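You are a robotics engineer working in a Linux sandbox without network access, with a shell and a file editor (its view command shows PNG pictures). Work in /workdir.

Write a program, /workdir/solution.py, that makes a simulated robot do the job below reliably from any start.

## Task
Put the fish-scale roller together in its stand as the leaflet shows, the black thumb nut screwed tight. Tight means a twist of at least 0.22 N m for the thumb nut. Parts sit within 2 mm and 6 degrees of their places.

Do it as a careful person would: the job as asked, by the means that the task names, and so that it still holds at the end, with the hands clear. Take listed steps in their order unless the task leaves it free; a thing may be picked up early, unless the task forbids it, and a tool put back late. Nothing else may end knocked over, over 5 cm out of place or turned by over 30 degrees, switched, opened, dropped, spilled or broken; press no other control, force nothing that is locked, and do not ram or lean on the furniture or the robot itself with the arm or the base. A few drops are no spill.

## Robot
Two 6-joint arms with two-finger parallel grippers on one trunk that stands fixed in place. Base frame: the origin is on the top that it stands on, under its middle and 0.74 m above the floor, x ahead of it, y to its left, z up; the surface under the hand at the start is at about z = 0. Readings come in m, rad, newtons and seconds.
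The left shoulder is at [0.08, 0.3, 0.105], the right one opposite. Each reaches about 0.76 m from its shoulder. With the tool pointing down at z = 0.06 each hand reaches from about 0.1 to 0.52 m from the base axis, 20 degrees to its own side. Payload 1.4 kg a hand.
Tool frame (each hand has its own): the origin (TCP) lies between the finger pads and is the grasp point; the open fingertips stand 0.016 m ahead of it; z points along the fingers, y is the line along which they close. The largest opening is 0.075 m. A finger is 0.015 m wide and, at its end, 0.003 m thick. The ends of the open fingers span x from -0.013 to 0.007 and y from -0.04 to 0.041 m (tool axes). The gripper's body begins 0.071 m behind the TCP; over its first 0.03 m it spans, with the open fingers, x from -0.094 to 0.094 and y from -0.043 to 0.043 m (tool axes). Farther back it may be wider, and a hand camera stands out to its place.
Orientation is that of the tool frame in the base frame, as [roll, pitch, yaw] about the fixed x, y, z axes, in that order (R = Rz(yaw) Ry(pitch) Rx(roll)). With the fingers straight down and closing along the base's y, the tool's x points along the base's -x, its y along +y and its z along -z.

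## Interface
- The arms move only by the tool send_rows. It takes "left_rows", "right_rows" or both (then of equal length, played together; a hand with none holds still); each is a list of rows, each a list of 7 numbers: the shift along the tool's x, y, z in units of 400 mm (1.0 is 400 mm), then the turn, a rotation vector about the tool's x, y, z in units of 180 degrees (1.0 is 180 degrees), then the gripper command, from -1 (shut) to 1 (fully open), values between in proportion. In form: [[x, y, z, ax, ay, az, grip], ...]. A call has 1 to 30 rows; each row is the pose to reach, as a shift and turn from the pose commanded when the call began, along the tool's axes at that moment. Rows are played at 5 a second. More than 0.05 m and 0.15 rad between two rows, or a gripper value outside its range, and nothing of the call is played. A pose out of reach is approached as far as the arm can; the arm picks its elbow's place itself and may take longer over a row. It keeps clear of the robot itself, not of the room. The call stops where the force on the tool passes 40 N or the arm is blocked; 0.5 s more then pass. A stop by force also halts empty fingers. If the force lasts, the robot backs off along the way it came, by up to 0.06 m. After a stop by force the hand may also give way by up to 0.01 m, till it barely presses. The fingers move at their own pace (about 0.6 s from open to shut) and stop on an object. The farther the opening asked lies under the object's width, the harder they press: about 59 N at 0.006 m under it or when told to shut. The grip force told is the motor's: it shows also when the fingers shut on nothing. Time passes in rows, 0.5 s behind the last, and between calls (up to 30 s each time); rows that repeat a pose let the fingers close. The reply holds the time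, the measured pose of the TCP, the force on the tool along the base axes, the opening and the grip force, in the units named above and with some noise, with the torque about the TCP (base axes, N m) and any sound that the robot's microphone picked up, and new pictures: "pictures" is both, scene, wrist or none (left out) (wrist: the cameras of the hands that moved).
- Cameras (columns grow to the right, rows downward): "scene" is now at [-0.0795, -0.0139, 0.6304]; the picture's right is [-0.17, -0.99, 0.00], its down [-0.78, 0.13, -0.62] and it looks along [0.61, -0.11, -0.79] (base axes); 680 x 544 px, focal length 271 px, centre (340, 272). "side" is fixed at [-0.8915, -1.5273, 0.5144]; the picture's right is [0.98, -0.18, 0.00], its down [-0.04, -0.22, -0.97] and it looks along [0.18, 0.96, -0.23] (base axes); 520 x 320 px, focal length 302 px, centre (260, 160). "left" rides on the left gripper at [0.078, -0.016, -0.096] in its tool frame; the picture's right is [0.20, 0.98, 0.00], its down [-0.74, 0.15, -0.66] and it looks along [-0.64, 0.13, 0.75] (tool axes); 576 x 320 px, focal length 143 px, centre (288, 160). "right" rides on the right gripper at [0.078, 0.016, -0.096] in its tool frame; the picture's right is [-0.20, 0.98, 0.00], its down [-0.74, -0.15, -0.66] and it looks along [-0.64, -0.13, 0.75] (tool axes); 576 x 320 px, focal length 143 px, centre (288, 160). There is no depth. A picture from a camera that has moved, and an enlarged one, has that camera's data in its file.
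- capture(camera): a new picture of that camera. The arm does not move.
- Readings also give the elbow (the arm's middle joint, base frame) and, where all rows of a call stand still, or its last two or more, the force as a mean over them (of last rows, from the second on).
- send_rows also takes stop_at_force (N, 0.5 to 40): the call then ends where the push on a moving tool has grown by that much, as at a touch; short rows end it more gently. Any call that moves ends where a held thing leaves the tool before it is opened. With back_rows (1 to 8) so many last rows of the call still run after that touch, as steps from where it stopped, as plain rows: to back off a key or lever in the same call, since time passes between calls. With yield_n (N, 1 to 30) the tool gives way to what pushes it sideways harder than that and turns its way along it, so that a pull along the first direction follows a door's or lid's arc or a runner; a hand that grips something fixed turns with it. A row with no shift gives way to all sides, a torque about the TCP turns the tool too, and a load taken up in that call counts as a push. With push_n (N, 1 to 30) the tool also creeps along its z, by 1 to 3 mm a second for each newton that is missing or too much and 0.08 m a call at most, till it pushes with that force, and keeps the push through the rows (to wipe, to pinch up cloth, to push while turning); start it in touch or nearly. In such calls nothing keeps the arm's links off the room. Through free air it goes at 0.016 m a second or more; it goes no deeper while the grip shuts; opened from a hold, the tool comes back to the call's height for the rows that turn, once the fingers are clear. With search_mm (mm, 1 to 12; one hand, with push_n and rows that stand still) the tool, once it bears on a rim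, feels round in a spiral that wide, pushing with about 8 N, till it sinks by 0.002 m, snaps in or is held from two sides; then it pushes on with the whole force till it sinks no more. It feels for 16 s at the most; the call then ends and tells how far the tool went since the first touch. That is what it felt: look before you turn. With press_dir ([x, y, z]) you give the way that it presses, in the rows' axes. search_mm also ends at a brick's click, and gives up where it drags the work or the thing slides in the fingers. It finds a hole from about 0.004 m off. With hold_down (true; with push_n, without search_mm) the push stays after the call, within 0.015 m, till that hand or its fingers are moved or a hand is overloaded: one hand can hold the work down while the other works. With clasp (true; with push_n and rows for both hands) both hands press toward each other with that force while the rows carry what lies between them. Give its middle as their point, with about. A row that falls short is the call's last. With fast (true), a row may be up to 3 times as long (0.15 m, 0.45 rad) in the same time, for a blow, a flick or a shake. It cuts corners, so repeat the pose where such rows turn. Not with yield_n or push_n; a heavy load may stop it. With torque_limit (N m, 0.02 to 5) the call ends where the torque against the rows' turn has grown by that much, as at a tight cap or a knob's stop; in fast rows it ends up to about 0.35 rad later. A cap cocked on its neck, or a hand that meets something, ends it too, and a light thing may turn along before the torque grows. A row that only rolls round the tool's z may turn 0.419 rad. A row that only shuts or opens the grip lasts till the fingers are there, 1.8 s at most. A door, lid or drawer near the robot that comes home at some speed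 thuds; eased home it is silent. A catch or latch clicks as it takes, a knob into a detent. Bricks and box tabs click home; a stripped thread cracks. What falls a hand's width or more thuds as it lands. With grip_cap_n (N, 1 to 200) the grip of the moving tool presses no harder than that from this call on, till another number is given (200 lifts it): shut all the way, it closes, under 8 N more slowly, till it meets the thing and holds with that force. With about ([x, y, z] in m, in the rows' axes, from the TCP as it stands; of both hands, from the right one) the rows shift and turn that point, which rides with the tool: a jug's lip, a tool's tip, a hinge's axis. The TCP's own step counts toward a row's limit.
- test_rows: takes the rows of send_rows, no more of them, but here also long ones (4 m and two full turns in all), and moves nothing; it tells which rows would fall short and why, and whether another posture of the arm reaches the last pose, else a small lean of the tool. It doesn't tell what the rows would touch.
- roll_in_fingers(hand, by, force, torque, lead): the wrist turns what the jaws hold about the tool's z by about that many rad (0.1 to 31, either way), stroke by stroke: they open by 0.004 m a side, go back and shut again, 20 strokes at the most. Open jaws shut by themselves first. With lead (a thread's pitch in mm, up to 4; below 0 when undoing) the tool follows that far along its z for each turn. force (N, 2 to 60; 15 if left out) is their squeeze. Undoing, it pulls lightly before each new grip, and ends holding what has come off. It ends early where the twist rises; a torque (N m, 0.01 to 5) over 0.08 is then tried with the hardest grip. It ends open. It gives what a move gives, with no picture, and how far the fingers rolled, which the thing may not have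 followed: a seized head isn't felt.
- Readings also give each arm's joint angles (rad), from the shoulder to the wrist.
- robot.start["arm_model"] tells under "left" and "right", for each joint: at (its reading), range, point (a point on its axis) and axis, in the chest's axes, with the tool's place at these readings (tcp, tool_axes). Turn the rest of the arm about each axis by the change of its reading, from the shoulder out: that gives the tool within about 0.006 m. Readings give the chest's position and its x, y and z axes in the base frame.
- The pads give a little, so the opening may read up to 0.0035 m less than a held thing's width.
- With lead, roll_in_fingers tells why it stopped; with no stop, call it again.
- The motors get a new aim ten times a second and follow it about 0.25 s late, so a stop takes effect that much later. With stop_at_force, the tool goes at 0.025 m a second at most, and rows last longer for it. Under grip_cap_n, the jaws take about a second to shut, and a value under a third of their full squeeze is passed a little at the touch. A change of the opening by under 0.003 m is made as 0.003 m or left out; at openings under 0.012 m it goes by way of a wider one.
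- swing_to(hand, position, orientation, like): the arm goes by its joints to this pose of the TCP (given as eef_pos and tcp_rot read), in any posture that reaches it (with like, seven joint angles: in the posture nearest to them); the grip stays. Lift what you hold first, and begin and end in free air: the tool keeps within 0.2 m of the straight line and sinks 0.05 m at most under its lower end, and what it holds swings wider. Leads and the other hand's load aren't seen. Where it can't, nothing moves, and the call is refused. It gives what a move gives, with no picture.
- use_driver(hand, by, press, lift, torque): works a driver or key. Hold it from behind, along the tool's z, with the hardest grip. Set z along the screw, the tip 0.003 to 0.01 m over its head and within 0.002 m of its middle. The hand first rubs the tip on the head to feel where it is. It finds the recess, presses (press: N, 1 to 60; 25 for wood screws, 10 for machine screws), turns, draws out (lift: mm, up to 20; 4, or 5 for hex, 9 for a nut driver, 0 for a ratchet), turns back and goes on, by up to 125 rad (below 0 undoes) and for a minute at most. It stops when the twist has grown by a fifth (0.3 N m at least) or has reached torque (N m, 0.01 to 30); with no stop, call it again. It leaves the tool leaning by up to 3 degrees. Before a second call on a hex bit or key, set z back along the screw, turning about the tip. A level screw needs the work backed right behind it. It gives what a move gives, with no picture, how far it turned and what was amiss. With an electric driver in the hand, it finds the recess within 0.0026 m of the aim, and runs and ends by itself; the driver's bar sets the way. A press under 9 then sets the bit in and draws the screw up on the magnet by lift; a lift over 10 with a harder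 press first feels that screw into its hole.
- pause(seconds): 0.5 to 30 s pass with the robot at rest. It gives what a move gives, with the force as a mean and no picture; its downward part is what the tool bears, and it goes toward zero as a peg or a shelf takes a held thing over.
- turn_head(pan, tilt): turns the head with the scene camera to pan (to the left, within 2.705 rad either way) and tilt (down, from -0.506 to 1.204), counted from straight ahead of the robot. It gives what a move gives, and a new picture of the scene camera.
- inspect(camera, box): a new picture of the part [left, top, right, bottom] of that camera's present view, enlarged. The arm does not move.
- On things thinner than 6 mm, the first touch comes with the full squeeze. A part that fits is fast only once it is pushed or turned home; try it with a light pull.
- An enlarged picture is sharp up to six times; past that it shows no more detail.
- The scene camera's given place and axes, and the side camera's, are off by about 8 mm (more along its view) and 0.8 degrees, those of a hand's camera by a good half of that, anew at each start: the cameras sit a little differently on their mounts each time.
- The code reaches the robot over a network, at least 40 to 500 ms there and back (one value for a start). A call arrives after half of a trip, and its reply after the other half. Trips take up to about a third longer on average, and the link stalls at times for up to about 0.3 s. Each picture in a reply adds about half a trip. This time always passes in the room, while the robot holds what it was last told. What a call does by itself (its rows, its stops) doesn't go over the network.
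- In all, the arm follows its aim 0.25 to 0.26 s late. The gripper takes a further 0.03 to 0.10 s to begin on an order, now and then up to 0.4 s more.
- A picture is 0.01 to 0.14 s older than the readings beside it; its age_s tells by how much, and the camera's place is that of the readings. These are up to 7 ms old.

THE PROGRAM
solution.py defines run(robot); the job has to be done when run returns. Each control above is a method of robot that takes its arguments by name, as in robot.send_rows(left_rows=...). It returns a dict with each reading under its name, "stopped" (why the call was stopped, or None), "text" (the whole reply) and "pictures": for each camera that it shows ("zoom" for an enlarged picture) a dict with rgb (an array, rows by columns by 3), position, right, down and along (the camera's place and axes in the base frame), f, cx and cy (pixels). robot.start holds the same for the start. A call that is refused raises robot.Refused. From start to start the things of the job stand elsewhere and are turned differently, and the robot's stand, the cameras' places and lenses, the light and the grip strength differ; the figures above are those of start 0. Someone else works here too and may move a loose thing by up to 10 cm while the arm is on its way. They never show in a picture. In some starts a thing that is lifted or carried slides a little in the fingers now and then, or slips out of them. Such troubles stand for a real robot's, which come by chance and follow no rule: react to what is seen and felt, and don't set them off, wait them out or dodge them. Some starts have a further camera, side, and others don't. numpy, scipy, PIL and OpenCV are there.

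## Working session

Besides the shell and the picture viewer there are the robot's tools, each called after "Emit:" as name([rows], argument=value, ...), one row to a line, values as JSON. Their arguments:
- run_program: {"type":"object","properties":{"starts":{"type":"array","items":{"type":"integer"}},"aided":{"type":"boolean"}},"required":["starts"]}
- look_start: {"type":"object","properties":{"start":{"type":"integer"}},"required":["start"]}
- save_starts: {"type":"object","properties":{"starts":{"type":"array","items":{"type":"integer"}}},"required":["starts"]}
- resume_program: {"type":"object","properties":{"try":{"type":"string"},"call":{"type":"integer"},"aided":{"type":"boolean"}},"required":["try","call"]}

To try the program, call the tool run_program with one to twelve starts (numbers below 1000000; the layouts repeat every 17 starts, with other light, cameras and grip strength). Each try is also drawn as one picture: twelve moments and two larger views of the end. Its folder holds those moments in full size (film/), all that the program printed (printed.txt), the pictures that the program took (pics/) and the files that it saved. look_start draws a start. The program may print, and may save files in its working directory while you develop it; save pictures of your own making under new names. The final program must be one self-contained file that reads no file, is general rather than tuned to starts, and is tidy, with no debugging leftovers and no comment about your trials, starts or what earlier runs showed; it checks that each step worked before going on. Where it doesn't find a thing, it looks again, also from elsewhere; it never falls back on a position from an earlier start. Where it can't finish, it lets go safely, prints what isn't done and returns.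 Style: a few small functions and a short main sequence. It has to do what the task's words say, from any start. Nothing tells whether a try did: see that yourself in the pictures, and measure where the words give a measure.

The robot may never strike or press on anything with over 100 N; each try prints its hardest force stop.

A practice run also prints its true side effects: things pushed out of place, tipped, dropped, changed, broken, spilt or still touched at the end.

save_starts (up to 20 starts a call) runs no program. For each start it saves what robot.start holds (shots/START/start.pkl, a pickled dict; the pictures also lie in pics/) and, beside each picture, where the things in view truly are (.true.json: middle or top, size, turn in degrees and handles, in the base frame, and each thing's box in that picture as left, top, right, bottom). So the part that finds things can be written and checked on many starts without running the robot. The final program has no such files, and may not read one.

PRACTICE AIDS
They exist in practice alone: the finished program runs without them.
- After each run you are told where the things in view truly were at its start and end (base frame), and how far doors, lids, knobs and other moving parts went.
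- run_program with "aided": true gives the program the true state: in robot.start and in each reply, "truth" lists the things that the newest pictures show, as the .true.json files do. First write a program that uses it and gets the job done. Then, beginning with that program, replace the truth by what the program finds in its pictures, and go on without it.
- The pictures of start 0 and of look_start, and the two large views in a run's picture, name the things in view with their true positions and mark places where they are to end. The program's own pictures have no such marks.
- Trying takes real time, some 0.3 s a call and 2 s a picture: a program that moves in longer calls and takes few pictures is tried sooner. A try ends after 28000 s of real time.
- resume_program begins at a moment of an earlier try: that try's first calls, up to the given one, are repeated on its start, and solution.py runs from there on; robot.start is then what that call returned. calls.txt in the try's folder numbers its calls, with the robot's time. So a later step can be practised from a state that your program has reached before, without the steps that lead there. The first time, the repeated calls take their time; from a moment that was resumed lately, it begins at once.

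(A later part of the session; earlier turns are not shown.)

```bash
cd /workdir; cat dev/arm0.py; cat dev/geo.py; cat dev/t7.py; cat dev/t8.py
```

```text
import pickle
from scipy.optimize import least_squares
np.set_printoptions(precision=2,suppress=True,linewidth=170)
LOG=[]
def place(p): return pose(Rot.from_matrix(np.array([p['right'],p['down'],p['along']]).T).as_matrix(),p['position'])
class Arm(Kin):
    def __init__(s,robot,side):
        super().__init__(robot.start,side); s.robot=robot; s.side=side; s.grip=1.0
        s.bias=np.zeros(6); s.shift=np.zeros(6)
        s.read(robot.start); s.cmd=s.q.copy(); s.mount=inv(s.fk(s.q))@place(robot.start['pictures'][side]); s.f=robot.start['pictures'][side]['f']
        s.home=np.array([0,np.pi/6,np.pi*5/12,np.pi*5/12,np.pi/2,0]); s.H,s.P,s.A=s.fk(s.home,True)
        s.W=np.array([s.P[5,0],s.P[5,1],s.P[4,2]])
    def solve(s,T):
        T=np.asarray(T); sh=T.shape[:-2]; T=T.reshape(-1,4,4)
        R=T[:,:3,:3]@s.H[:3,:3].T; W=T[:,:3,3]+R@(s.W-s.H[:3,3])-s.P[0]
        az=np.arctan2(W[:,1],W[:,0]); e=(Rot.from_rotvec(-az[:,None]*UP)*Rot.from_matrix(R)).as_euler('YXZ')
        c=lambda p:p[...,2]+1j*p[...,0]
        w=W[:,2]+1j*np.hypot(W[:,0],W[:,1])-c(s.P[1]-s.P[0])-c(s.W-s.P[3])*np.exp(1j*e[:,0])
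        a,b=c(s.P[2]-s.P[1]),c(s.P[3]-s.P[2]); k=(abs(w)**2-abs(a)**2-abs(b)**2)/(2*abs(a*b))
        q3=np.arccos(k.clip(-1,1))-np.angle(b/a); q2=np.angle(w/(a+b*np.exp(1j*q3)))
        q=s.home+np.c_[az*s.A[0,2],q2,q3,e[:,0]-q2-q3,e[:,1]*s.A[4,0],e[:,2]*s.A[5,2]]-s.bias
        room=np.minimum(np.minimum(q-s.lo,s.hi-q).min(1),(0.985-k)*2)
        return q.reshape(*sh,6),room.reshape(sh)
    def read(s,r):
        s.r=r; n=s.side
        s.Tr=pose(Rot.from_euler('xyz',r[n+'_tcp_rot']).as_matrix(),r[n+'_eef_pos'])
        s.q=np.array(r[n+'_joint angles'])[J]; s.F=np.array(r[n+'_contact_force']); s.M=np.array(r[n+'_ft_torque'])
        s.gap=r[n+'_finger_gap']; s.gf=r[n+'_grasp_force']
    @property
    def T(s): return s.fk(s.q+s.bias)
    @property
    def cam(s): return moved(s.T@s.mount,s.shift)
    def rows(s,qs,grips=None,**kw):
        I=inv(s.fk(s.cmd)); rows=[]
        for i,q in enumerate(qs):
            D=I@s.fk(q); g=s.grip if grips is None else grips[i]
            rows.append([*(D[:3,3]/0.4),*(rotvec(D[:3,:3])/np.pi),g])
        r=s.robot.send_rows(**{s.side+'_rows':[[float(x) for x in row] for row in rows]},**kw)
        s.cmd=np.array(qs[-1]); s.grip=rows[-1][6]; s.read(r)
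        if r['stopped']: print('STOPPED',r['stopped'])
        return r
    def goq(s,q,hold=0,**kw):
        d=abs(q-s.cmd); n=int(np.ceil(max(d.sum()/0.14,(d@[.6,.6,.5,.25,.17,.05])/0.04,1)))
        qs=list(np.linspace(s.cmd,q,n+1)[1:])+[q]*hold
        for i in range(0,len(qs),30): r=s.rows(qs[i:i+30],**kw)
        return r
    def go(s,T,**kw):
        q,room=s.solve(T)
        if room<0: print('unreachable',s.side,T[:3,3],q); return
        return s.goq(q,**kw)
    def sync(s):
        T=s.fk(s.cmd); s.read(s.robot.swing_to(hand=s.side,position=T[:3,3].tolist(),orientation=Rot.from_matrix(T[:3,:3]).as_euler('xyz').tolist()))
    def at_(s,p,lean,roll=0,side=0):
        d=np.array(p)-s.pt[0]; az=np.arctan2(d[1],d[0])
        return pose(turn(UP*az)@turn([side,0,0])@tool(0,lean,roll),p)
    def look(s,X,rad): return zoom(s.robot,s.side,s.cam,s.f,np.array([576,320]),X,rad)
def zoom(robot,name,C,f,size,X,rad):
    Y=apply(inv(C),X); uv=Y[:2]/Y[2]*f+size/2
    h=size*np.clip(2*rad*f/Y[2]/size[1],1/6,1)/2; uv=np.clip(uv,h,size-h)
    p=robot.inspect(camera=name,box=[int(round(x)) for x in (*(uv-h),*(uv+h))])['pictures']['zoom']
    v=View(p,C); v.raw=p; return v
def truth(r,name): return [t for t in r['truth'] if t['name']==name]
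def keep(tag,v,**k): LOG.append(dict(tag=tag,p=v.raw,C=v.T,**k))
class Rig:
    def __init__(s,robot):
        s.robot=robot; s.L=Arm(robot,'left'); s.R=Arm(robot,'right'); s.shift=np.zeros(6); s.obs=[]
        p=robot.start['pictures']['scene']; s.head=place(p); s.f=p['f']
    def look(s,X,rad): return zoom(s.robot,'scene',s.cam,s.f,np.array([680,544]),X,rad)
    @property
    def cam(s): return moved(s.head,s.shift)
    def sight(s,eye):
        v=eye.look(s.S[:3,3],0.1); best=(0,)
        T,_=slide(STAND,v,s.S,0.05)
        for R in((16,10,6,3,2),(30,20,12,6,3,2)):
            U,q,H=fit(STAND,[v],T,R); U,q,H=fit(STAND_TOP,[v],U,(3,2,2))
            if q>best[0]: best=(q,U,H)
        q,U,H=best
        dbg('sight',getattr(eye,'side','scene'),round(q,2),offset(s.S,U)*([57.3]*3+[1000]*3))
        if q>0.9:
            cov=np.linalg.inv(H+np.eye(6))+np.diag(np.square([0.002]*3+[0.0006]*3))
            s.obs.append((eye,getattr(eye,'q',None),inv(v.T)@U,np.linalg.inv(np.linalg.cholesky(cov)))); s.adjust()
    def adjust(s):
        sig=np.r_[([0.012,0.012,0.015,0.03,0.03,0.03]+[0.007]*3+[0.003,0.003,0.007])*2,[0.012]*3,0.006,0.006,0.012,1,1,1]
        def put(x):
            x=x*sig; s.L.bias,s.L.shift,s.R.bias,s.R.shift,s.shift=x[:30].reshape(5,6)
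            s.S=pose(turn(UP*x[30]),[x[31],x[32],0.045])
        def res(x):
            put(x); r=[x[:30]]
            for eye,q,M,W in s.obs:
                C=s.cam if q is None else moved(eye.fk(q+eye.bias)@eye.mount,eye.shift)
                r.append(W@offset(C@M,s.S))
            return np.concatenate(r)
        o=least_squares(res,np.r_[np.r_[s.L.bias,s.L.shift,s.R.bias,s.R.shift,s.shift]/sig[:30],rotvec(s.S[:3,:3])[2],s.S[:2,3]],method='lm'); put(o.x); s.cost=o.cost
    def calibrate(s):
        t=truth(s.robot.start,'roller stand')[0]; s.S=pose(turn(UP*np.radians(t['yaw'])),[*t['centre'][:2],0.045])
        L,R=s.L,s.R; L.sync(); R.sync(); s.sight(s)
        for lean,roll,side,dz in [(0.35,0,0,0.15),(0.1,0.9,0,0.12),(0.1,-0.9,0,0.12),(-0.1,0,0,0.1),(0.8,0,0.5,0.1),(0.8,0,-0.5,0.1),(0.8,0,0,0.09)]:
            L.go(L.at_(s.S[:3,3]+[0,0,dz],lean,roll,side)); s.sight(L)
        L.go(L.at_([0.2,0.45,0.2],0.35)); R.go(R.at_([0.3,-0.3,0.21],0.5))
        d=unit(np.r_[(s.S[:3,3]-R.pt[0])[:2],0])
        for lean,roll,side,back in [(0.5,0,0,0.1),(0.6,0.7,0,0.08),(0.6,-0.7,0,0.08),(0.9,0,0.4,0.08),(0.9,0,-0.4,0.08),(0.5,0,0,0.2)]:
            p=R.pt[0]+d*min(0.45,np.linalg.norm((s.S[:3,3]-R.pt[0])[:2])-back); p[2]=0.2
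            R.go(R.at_(p,lean,roll,side)); s.sight(R)
        print('cost',s.cost,len(s.obs),'stand',s.S[:3,3]*1000,np.degrees(rotvec(s.S[:3,:3])),t['centre'],t['yaw'])
        for A in (L,R): print(A.side,np.degrees(A.bias),np.degrees(A.shift[:3]),A.shift[3:]*1000)
        print('scene',np.degrees(s.shift[:3]),s.shift[3:]*1000)
def settle(A,q,tag=''):
    for i in range(7):
        e=q-A.q; T=A.fk(q); E=A.fk(A.q)
        print('  settle',tag,i,'err',(E[:3,3]-T[:3,3])*1000,'e',e*1000,'lag',(A.cmd-A.q)*1000)
        if i==6: break
        A.rows([A.cmd+e])
DBG=open('dbg.txt','w')
def dbg(*a): print(*a,file=DBG,flush=True)
def test(A,q):
    n=8; I=inv(A.fk(A.cmd)); rows=[]
    for x in np.linspace(A.cmd,q,n+1)[1:]:
        D=I@A.fk(x); rows.append([*(D[:3,3]/0.4),*(rotvec(D[:3,:3])/np.pi),A.grip])
    return A.robot.test_rows(**{A.side+'_rows':np.array(rows).tolist()})
from vis import *
from scipy.optimize import least_squares
def project_segs(shape,view,T):
    M=inv(view.T)@T; segs=[]
    for so in shape.solids:
        i=cv2.convexHull(view.pix(apply(M,so.V)).astype(np.float32),returnPoints=False)[:,0]; segs.append(loop(so.V[i]))
    return [view.pix(apply(M,s)) for s in segs+shape.creases]
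def sdist(S,E,n):
    a=S[:,0];d=S[:,1]-a; t=(((E[:,None]-a)*d).sum(2)/(d*d).sum(1).clip(1e-9)).clip(0,1)
    D=E[:,None]-(a+t[...,None]*d); j=(D*D).sum(2).argmin(1); D=D[np.arange(len(E)),j]
    return np.linalg.norm(D,axis=1)*np.sign((D*n).sum(1))
def joint(make,th,ths,items,poses,psig,reaches=(8,5,3,2,2),verbose=True):
    """items: (view,pose index,extra,screens); make(th,extra)->Shape; poses: world poses of shape"""
    th=np.array(th,float); th0=th.copy(); P0=[p.copy() for p in poses]; n=len(th); ths=np.array(ths,float); psig=np.array(psig)
    for reach in reaches:
        rows=[];rs=[];ws=[];gs=[]
        for v,k,ex,scr in items:
            T=ex.get('pre',np.eye(4))@poses[k]
            sh=make(th,ex); X,uv,nn,g=sh.edges(v,T,scr)
            if len(X)<8: continue
            d,w=nearest_edges(v,uv,nn,reach); Jm=np.zeros((len(d),n+6*len(poses))); Jm[:,n+6*k:n+6*k+6]=jac(v,T,X,nn)
            for i in range(n):
                t2=th.copy(); t2[i]+=0.03; S=project_segs(make(t2,ex),v,T)
                for gi in np.unique(g): Jm[g==gi,i]=-sdist(S[gi],uv[g==gi],nn[g==gi])/0.03
            rows.append(Jm);rs.append(d);ws.append(w);gs.append(g)
        Jm,d,w,g=map(np.concatenate,(rows,rs,ws,gs)); Pm=np.diag(1/np.square(np.r_[ths,np.tile(psig,len(poses))]))
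        x0=np.r_[th-th0,np.concatenate([offset(a,b) for a,b in zip(P0,poses)])]; x=np.zeros(len(x0))
        for sc in np.geomspace(reach/1.5,max(0.5,reach/5),6):
            u=w/(1+((d-Jm@x)/sc)**2)**2/(4*sc*sc); H=Jm.T@(Jm*u[:,None]); x=np.linalg.solve(H+Pm,Jm.T@(u*d)-Pm@x0)
        th+=x[:n]; poses=[moved(p,x[n+6*k:n+6*k+6]) for k,p in enumerate(poses)]
    r=d-Jm@x
    if verbose: print('th',th.round(2).tolist(),'\nsd',np.sqrt(np.diag(np.linalg.inv(H+Pm)))[:n].round(2).tolist(),'\ninliers by group',{int(i):round(float(np.mean((abs(r[g==i])<0.7)*(w[g==i]>0.2))),2) for i in np.unique(g)})
    return th,poses
from vis import *
import pickle,sys
from scipy.optimize import least_squares
np.set_printoptions(precision=2,suppress=True,linewidth=170)
def fkg(k,q,geo):
    T=pose(turn(geo[0,:3]),geo[0,3:]+k.pt[0]-turn(geo[0,:3])@k.pt[0])
    for i,(p,a,d) in enumerate(zip(k.pt,k.ax,q-k.at)):
        R=turn(a*d); T=T@pose(R,p-R@p)
        if i<5: R=turn(geo[i+1,:3]); p=k.pt[i+1]; T=T@pose(R,p-R@p+geo[i+1,3:])
    return T@k.T0
def grav(k,q):
    T,P,Ax=k.fk(q,True)
    ms=[(1.2,(P[1]+P[2])/2,1),(1.0,(P[2]+P[3])/2,2),(0.45,P[3]*.3+P[4]*.7,3),(0.4,P[5],4),(0.8,apply(T,[-0.035,0,-0.08]),5)]
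    return np.array([sum(np.cross(c-P[j],[0,0,-9.81*m])@Ax[j] for m,c,l in ms if l>=j) for j in range(6)])
for run in sys.argv[1:]:
  D=pickle.load(open(f'../runs/{run}/log.pkl','rb')); t=D['t']; S0=pose(turn(UP*np.radians(t['yaw'])),[*t['centre'][:2],0.045])
  for side in('left','right'):
    k=Kin(D['start'],side); A=[d for d in D['data'] if d['side']==side]
    M=np.mean([inv(k.fk(d['q']))@d['C'] for d in A],0); M[:3,:3]=Rot.from_matrix(M[:3,:3]).as_matrix()
    for d in A:
        d['g']=grav(k,d['q']); d['W']=np.linalg.inv(np.linalg.cholesky(np.linalg.inv(d['H'])*0.25+np.diag(np.square([0.001]*3+[0.0003]*3))))
    for mode in('B','Bcb','cbg'):
      sig=np.r_[[0.05]*6,[0.008]*3,[0.005]*3,0.005,0.0003,0.0003,np.array([0,.003,.003,.01,.02,.02])*('c' in mode),[0.01*('b' in mode)]*6,[0.03*('s' in mode)]*6,np.tile([.01]*3+[.003]*3,6)*('g' in mode)]
      if 'B' in mode or 'g' in mode: sig[33:39]=[.02,.02,0,.01,.01,.01]
      act=sig>0
      def res(y,raw=False):
        x=np.zeros(len(sig)); x[act]=y*sig[act]; R=[]
        for d in A:
            dq=x[:6]+x[15:21]*d['g']+x[21:27]*np.sign(d['q']-d['q0'])+x[27:33]*(d['q']-k.at)
            C=moved(fkg(k,d['q']+dq,x[33:].reshape(6,6))@M,x[6:12]); S=moved(S0,np.r_[0,0,x[12:15],0])
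            e=offset(C@d['Sc'],S); R.append(e*([57.3]*3+[1000]*3) if raw else d['W']@e)
        return (np.array(R),x) if raw else np.r_[np.concatenate(R),y]
      o=least_squares(res,np.zeros(act.sum()),method='lm'); r,x=res(o.x,True); g=np.degrees
      print(run[4:],side,mode,len(A),'cost %.0f'%o.cost,'rms',r.std(0),'off',g(x[:6]),'mnt',x[9:12]*1000)
      if mode=='Bcb': print('       comp',g(x[15:21]),'back',g(x[21:27]))
      if mode=='cbs': print('       scale%',x[27:33]*100)
      if mode in('B','cbg'): print('       geo',(x[33:].reshape(6,6)*([57.3]*3+[1000]*3)).round(1).tolist()[:1 if mode=='B' else 6])
from geo import *
import pickle
from PIL import Image
np.set_printoptions(precision=2,suppress=True,linewidth=170)
def make(th,ex):
    xf,xa,xb,t0,t1,t2,zb,xo,pad=th; h=ex['gap']*500; S=[]
    for s in(1,-1):
        P=lambda L:np.array([[x,s*(h+y),z] for x,y,z in L])*MM
        S.append(Solid(P([(xf,pad,16),(xa,pad,16),(xf+xo,t0,16),(xa,t0,16),(xf,pad,zb),(xf+xo,t1,zb),(xb,pad,zb),(xb,3,zb)])))
        S.append(Solid(P([(xf,pad,zb),(xf+xo,t1,zb),(xb,pad,zb),(xb,3,zb),(xf,pad,-30),(xf+xo,t2,-30),(xb+(xb-xa)*(zb+30)/(16-zb),pad,-30)])))
    return Outline(S)
class Outline(Shape):
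    def edges(s,view,T,screens=(),gap=3):
        X,uv,n,g=super().edges(view,T,screens,gap); eye=apply(inv(T),view.T[:3,3]); ok=X[:,2]>-0.028
        for i,so in enumerate(s.solids): ok&=~(so.blocks(eye,X+(X-eye),0.05*MM)&(g!=i))
        ok&=~((g%2==0)&(X[:,2]<s.solids[0].V[:,2].min()+1e-5))&~((g%2==1)&(X[:,2]>s.solids[0].V[:,2].min()-1e-5))
        return X[ok],uv[ok],n[ok],g[ok]
items=[];poses=[];names=[]
for s in(3,16):
    L=[l for l in pickle.load(open(f'../runs/005_start{s}/log.pkl','rb')) if l['tag']=='own']
    for side in('left','right'):
        for l in L:
            if l['side']==side and l['gap']>0.02: items.append((View(l['p'],inv(l['T'])@l['C']),len(poses),dict(gap=l['gap']),()))
        poses.append(np.eye(4)); names.append((s,side))
th=[7.5,-4,-30,2.5,7,16,-7,0,0]
for k in range(len(poses)):
    v,_,ex,_=[i for i in items if i[1]==k][0]
    T,_=slide(make(th,ex),v,poses[k],0.008); poses[k]=fit(make(th,ex),[v],T,(16,10,6),sig=[0.004]*3+[0.005]*3)[0]
th,poses=joint(make,th,[0.5,3,5,1,3,4,4,0.5,0.01],items,poses,[0.004]*3+[0.005]*3,(10,8,6,4,3,2,2))
for n,p in zip(names,poses): print(n,offset(np.eye(4),p)*([57.3]*3+[1000]*3))
ims=[draw(v,[(make(th,ex),poses[k],(255,0,0))],1.6) for v,k,ex,_ in (items[0],items[1],items[6],items[7])]
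Image.fromarray(np.vstack([np.hstack(ims[:2]),np.hstack(ims[2:])])).save('../pics/a.png')
```

View /workdir/start0/pics/000_scene.png

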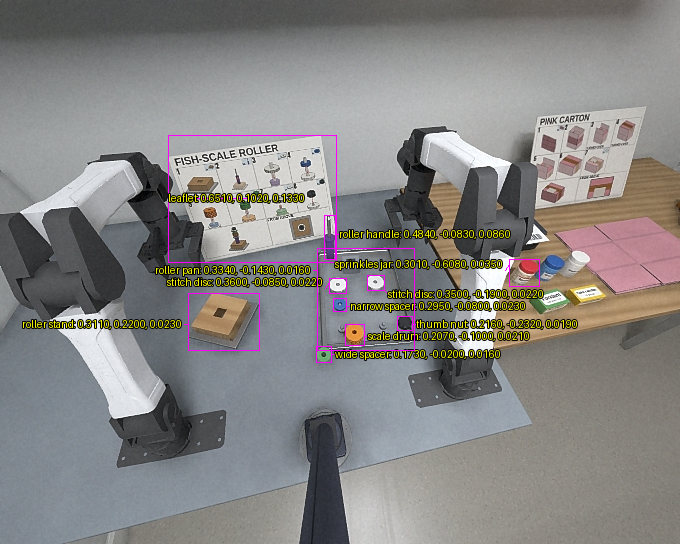

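```bash
cd /workdir; cat show.py | head -30; ls pics | head -50; python3 - <<'E'
import json,numpy as np
from PIL import Image
ims=[]
for s in range(17):
    im=Image.open(f'shots/{s}/pics/000_scene.png').convert('RGB').crop((120,100,520,400))
    ims.append(np.array(im))
ims.append(ims[0]*0)
Image.fromarray(np.vstack([np.hstack(ims[i*3:i*3+3]) for i in range(3)])).save('pics/m1.png')
Image.fromarray(np.vstack([np.hstack(ims[i*3:i*3+3]) for i in range(3,6)])).save('pics/m2.png')
for s in range(17):
    t=json.load(open(f'shots/{s}/pics/000_scene.true.json'))['things']
    print(s,' | '.join(f"{x['name'].split()[0][:4]+x['name'].split()[-1][:4]} {x['centre'][0]:.3f},{x['centre'][1]:.3f},{x['centre'][2]:.3f} y{x.get('yaw')} t{x.get('tilt',0)}" for x in t if x['name'] in('roller stand','roller handle','stitch disc','narrow spacer','scale drum','wide spacer','thumb nut','roller pan','leaflet')))
E
```

```text
import pickle, json, numpy as np
from PIL import Image
ims=[]
for s in range(17):
    d=pickle.load(open(f'shots/{s}/start.pkl','rb'))
    t=json.load(open(f'shots/{s}/pics/000_scene.true.json'))
    if s==0: print(t if isinstance(t,dict) else t[:2])
    things = t['things'] if isinstance(t,dict) and 'things' in t else t
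    print('---',s, list(d['pictures']), d['head pan, tilt'], d['left_eef_pos'], d['right_eef_pos'], d['pictures']['scene']['position'], d['pictures']['scene']['f'], d['pictures']['left']['f'])
    for o in things:
        print('   ',o['name'],o['centre'],o['yaw'],o['tilt'],o['foot_top_z'], o['size'] if s<2 else '')
    ims.append(d['pictures']['scene']['rgb'])
for k in range(0,17,6):
    sub=ims[k:k+6]
    while len(sub)<6: sub.append(np.zeros_like(ims[0]))
    Image.fromarray(np.vstack([np.hstack(sub[:3]),np.hstack(sub[3:])])).save(f'pics/all{k//6}.png')
a.png
all0.png
all1.png
all2.png
b.png
0 rollstan 0.311,0.220,0.023 y-114.0 t0 | rollhand 0.484,-0.083,0.086 y-97.0 t0 | stitdisc 0.350,-0.190,0.022 y-95.0 t0 | narrspac 0.295,-0.080,0.023 y-95.0 t0 | scaldrum 0.207,-0.100,0.021 y101.0 t0 | widespac 0.173,-0.020,0.016 y-167.0 t33 | stitdisc 0.360,-0.085,0.022 y-95.0 t0 | thumnut 0.216,-0.232,0.019 y117.0 t5 | rollpan 0.334,-0.143,0.016 y-95.0 t0 | leafleaf 0.651,0.102,0.133 y-83.0 t0
1 rollstan 0.148,0.059,0.023 y-76.0 t0 | rollhand 0.504,-0.048,0.086 y19.0 t0 | stitdisc 0.439,-0.174,0.022 y-59.0 t0 | narrspac 0.330,-0.117,0.023 y-59.0 t0 | scaldrum 0.184,-0.141,0.013 y140.0 t0 | widespac 0.307,-0.328,0.016 y132.0 t32 | stitdisc 0.386,-0.084,0.022 y-59.0 t0 | thumnut 0.244,-0.327,0.010 y10.0 t0 | leafleaf 0.475,0.320,0.133 y-59.0 t0 | rollpan 0.399,-0.146,0.016 y-59.0 t0
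2 rollstan 0.223,0.208,0.023 y0.0 t0 | rollhand 0.542,-0.137,0.017 y1.0 t99 | stitdisc 0.348,-0.202,0.022 y-89.0 t0 | narrspac 0.282,-0.098,0.023 y-89.0 t0 | scaldrum 0.148,-0.214,0.020 y-71.0 t22 | widespac 0.133,-0.146,0.008 y171.0 t0 | stitdisc 0.347,-0.097,0.022 y-89.0 t0 | thumnut 0.114,-0.074,0.010 y81.0 t0 | rollpan 0.327,-0.157,0.016 y-89.0 t0 | leafleaf 0.621,0.152,0.133 y-87.0 t0
3 rollstan 0.221,0.172,0.023 y-23.0 t0 | rollhand 0.566,0.039,0.016 y13.0 t98 | stitdisc 0.388,-0.120,0.022 y-77.0 t0 | narrspac 0.301,-0.032,0.023 y-77.0 t0 | scaldrum 0.240,-0.245,0.020 y-5.0 t22 | widespac 0.293,-0.200,0.020 y100.0 t14 | stitdisc 0.364,-0.017,0.022 y-77.0 t0 | thumnut 0.131,-0.034,0.010 y-49.0 t0 | leafleaf 0.580,0.273,0.133 y-79.0 t0 | rollpan 0.358,-0.080,0.016 y-77.0 t0
4 rollstan 0.221,0.152,0.023 y113.0 t0 | rollhand 0.463,0.019,0.090 y47.0 t0 | stitdisc 0.365,-0.124,0.022 y-89.0 t0 | narrspac 0.298,-0.020,0.023 y-89.0 t0 | scaldrum 0.233,-0.095,0.026 y52.0 t14 | widespac 0.165,-0.117,0.008 y128.0 t0 | stitdisc 0.363,-0.019,0.022 y-89.0 t0 | thumnut 0.197,-0.217,0.010 y50.0 t0 | rollpan 0.344,-0.080,0.016 y-89.0 t0 | leafleaf 0.626,0.145,0.133 y-78.0 t0
5 rollstan 0.219,0.135,0.023 y-97.0 t0 | rollhand 0.421,-0.100,0.090 y-124.0 t0 | stitdisc 0.346,-0.235,0.022 y-96.0 t0 | narrspac 0.292,-0.124,0.023 y-96.0 t0 | scaldrum 0.141,-0.068,0.013 y-143.0 t0 | widespac 0.128,-0.166,0.008 y-53.0 t0 | stitdisc 0.357,-0.130,0.022 y-96.0 t0 | thumnut 0.187,-0.187,0.019 y56.0 t5 | rollpan 0.331,-0.188,0.016 y-96.0 t0 | leafleaf 0.654,0.135,0.133 y-102.0 t0
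6 rollstan 0.263,0.157,0.023 y11.0 t0 | rollhand 0.392,-0.167,0.090 y62.0 t0 | stitdisc 0.332,-0.166,0.022 y-83.0 t0 | narrspac 0.254,-0.071,0.023 y-83.0 t0 | scaldrum 0.139,-0.184,0.022 y73.0 t27 | widespac 0.127,-0.093,0.015 y-122.0 t30 | stitdisc 0.318,-0.062,0.022 y-83.0 t0 | thumnut 0.220,-0.220,0.018 y64.0 t0 | rollpan 0.306,-0.124,0.016 y-83.0 t0 | leafleaf 0.601,0.120,0.133 y-84.0 t0
7 rollstan 0.223,0.312,0.023 y-105.0 t0 | rollhand 0.553,-0.165,0.016 y-87.0 t99 | stitdisc 0.349,-0.136,0.022 y-90.0 t0 | narrspac 0.284,-0.031,0.023 y-90.0 t0 | scaldrum 0.267,-0.140,0.021 y-111.0 t0 | widespac 0.129,-0.084,0.008 y-107.0 t0 | stitdisc 0.349,-0.031,0.022 y-90.0 t0 | thumnut 0.272,-0.221,0.014 y138.0 t24 | leafleaf 0.607,0.191,0.133 y-88.0 t0 | rollpan 0.329,-0.091,0.016 y-90.0 t0
8 rollstan 0.334,0.237,0.023 y-152.0 t0 | rollhand 0.548,-0.076,0.055 y-99.0 t59 | stitdisc 0.365,-0.174,0.022 y-95.0 t0 | narrspac 0.309,-0.064,0.023 y-95.0 t0 | scaldrum 0.189,-0.132,0.027 y174.0 t0 | widespac 0.239,-0.223,0.019 y-151.0 t28 | stitdisc 0.374,-0.069,0.022 y-95.0 t0 | thumnut 0.123,-0.094,0.010 y-64.0 t0 | rollpan 0.349,-0.127,0.016 y-95.0 t0 | leafleaf 0.685,0.059,0.133 y-98.0 t0
9 rollstan 0.332,0.243,0.023 y180.0 t0 | rollhand 0.449,-0.015,0.086 y134.0 t0 | stitdisc 0.298,-0.121,0.022 y-104.0 t0 | narrspac 0.261,-0.003,0.023 y-104.0 t0 | scaldrum 0.232,-0.067,0.021 y50.0 t0 | widespac 0.151,-0.116,0.016 y143.0 t0 | stitdisc 0.324,-0.019,0.022 y-104.0 t0 | thumnut 0.219,-0.153,0.019 y173.0 t4 | rollpan 0.290,-0.072,0.016 y-104.0 t0 | leafleaf 0.658,0.105,0.133 y-96.0 t0
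10 rollstan 0.193,0.142,0.023 y-158.0 t0 | rollhand 0.460,-0.087,0.086 y-84.0 t0 | stitdisc 0.321,-0.157,0.022 y-102.0 t0 | narrspac 0.278,-0.041,0.023 y-102.0 t0 | scaldrum 0.232,-0.152,0.021 y119.0 t0 | widespac 0.118,-0.036,0.008 y1.0 t0 | stitdisc 0.342,-0.054,0.022 y-102.0 t0 | thumnut 0.094,-0.118,0.010 y55.0 t0 | rollpan 0.310,-0.109,0.016 y-102.0 t0 | leafleaf 0.656,0.178,0.133 y-101.0 t0
11 rollstan 0.282,0.282,0.023 y-125.0 t0 | rollhand 0.269,-0.155,0.090 y-101.0 t0 | stitdisc 0.333,-0.154,0.022 y-99.0 t0 | narrspac 0.285,-0.040,0.023 y-99.0 t0 | scaldrum 0.143,-0.033,0.013 y68.0 t0 | widespac 0.141,-0.202,0.017 y143.0 t40 | stitdisc 0.349,-0.050,0.022 y-99.0 t0 | thumnut 0.182,-0.116,0.018 y-3.0 t0 | rollpan 0.320,-0.106,0.016 y-99.0 t0 | leafleaf 0.664,0.110,0.133 y-98.0 t0
12 rollstan 0.236,0.151,0.023 y143.0 t0 | rollhand 0.474,-0.135,0.090 y-168.0 t0 | stitdisc 0.387,-0.118,0.022 y-77.0 t0 | narrspac 0.300,-0.030,0.023 y-77.0 t0 | scaldrum 0.194,-0.160,0.021 y172.0 t24 | widespac 0.299,-0.171,0.016 y10.0 t0 | stitdisc 0.364,-0.016,0.022 y-77.0 t0 | thumnut 0.116,-0.077,0.010 y-142.0 t0 | leafleaf 0.561,0.307,0.133 y-78.0 t0 | rollpan 0.358,-0.079,0.016 y-77.0 t0
13 rollstan 0.237,0.145,0.023 y48.0 t0 | rollhand 0.460,-0.227,0.090 y78.0 t0 | stitdisc 0.357,-0.218,0.022 y-89.0 t0 | narrspac 0.290,-0.114,0.023 y-89.0 t0 | scaldrum 0.195,-0.067,0.027 y140.0 t0 | widespac 0.150,-0.283,0.008 y7.0 t0 | stitdisc 0.355,-0.113,0.022 y-89.0 t0 | thumnut 0.123,-0.146,0.010 y-103.0 t0 | rollpan 0.336,-0.173,0.016 y-89.0 t0 | leafleaf 0.609,0.181,0.133 y-95.0 t0
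14 rollstan 0.235,0.142,0.023 y106.0 t0 | rollhand 0.469,-0.042,0.086 y-21.0 t0 | stitdisc 0.353,-0.116,0.022 y-86.0 t0 | narrspac 0.281,-0.016,0.023 y-86.0 t0 | scaldrum 0.153,-0.115,0.020 y118.0 t21 | widespac 0.254,-0.183,0.019 y-36.0 t30 | stitdisc 0.346,-0.011,0.022 y-86.0 t0 | thumnut 0.288,-0.121,0.018 y-86.0 t0 | leafleaf 0.624,0.244,0.133 y-90.0 t0 | rollpan 0.330,-0.073,0.016 y-86.0 t0
15 rollstan 0.260,0.172,0.023 y-64.0 t0 | rollhand 0.449,-0.144,0.090 y-18.0 t0 | stitdisc 0.352,-0.248,0.022 y-94.0 t0 | narrspac 0.294,-0.139,0.023 y-94.0 t0 | scaldrum 0.181,-0.225,0.026 y-22.0 t14 | widespac 0.193,-0.325,0.008 y55.0 t0 | stitdisc 0.358,-0.143,0.022 y-94.0 t0 | thumnut 0.100,-0.123,0.010 y-147.0 t0 | rollpan 0.334,-0.201,0.016 y-94.0 t0 | leafleaf 0.653,0.084,0.133 y-92.0 t0
16 rollstan 0.241,0.120,0.023 y55.0 t0 | rollhand 0.503,-0.119,0.016 y-4.0 t99 | stitdisc 0.297,-0.183,0.022 y-94.0 t0 | narrspac 0.239,-0.074,0.023 y-94.0 t0 | scaldrum 0.078,-0.106,0.013 y179.0 t0 | widespac 0.231,-0.130,0.016 y113.0 t0 | stitdisc 0.304,-0.078,0.022 y-94.0 t0 | thumnut 0.111,-0.037,0.014 y-30.0 t26 | rollpan 0.280,-0.137,0.016 y-94.0 t0 | leafleaf 0.583,0.113,0.133 y-93.0 t0
```

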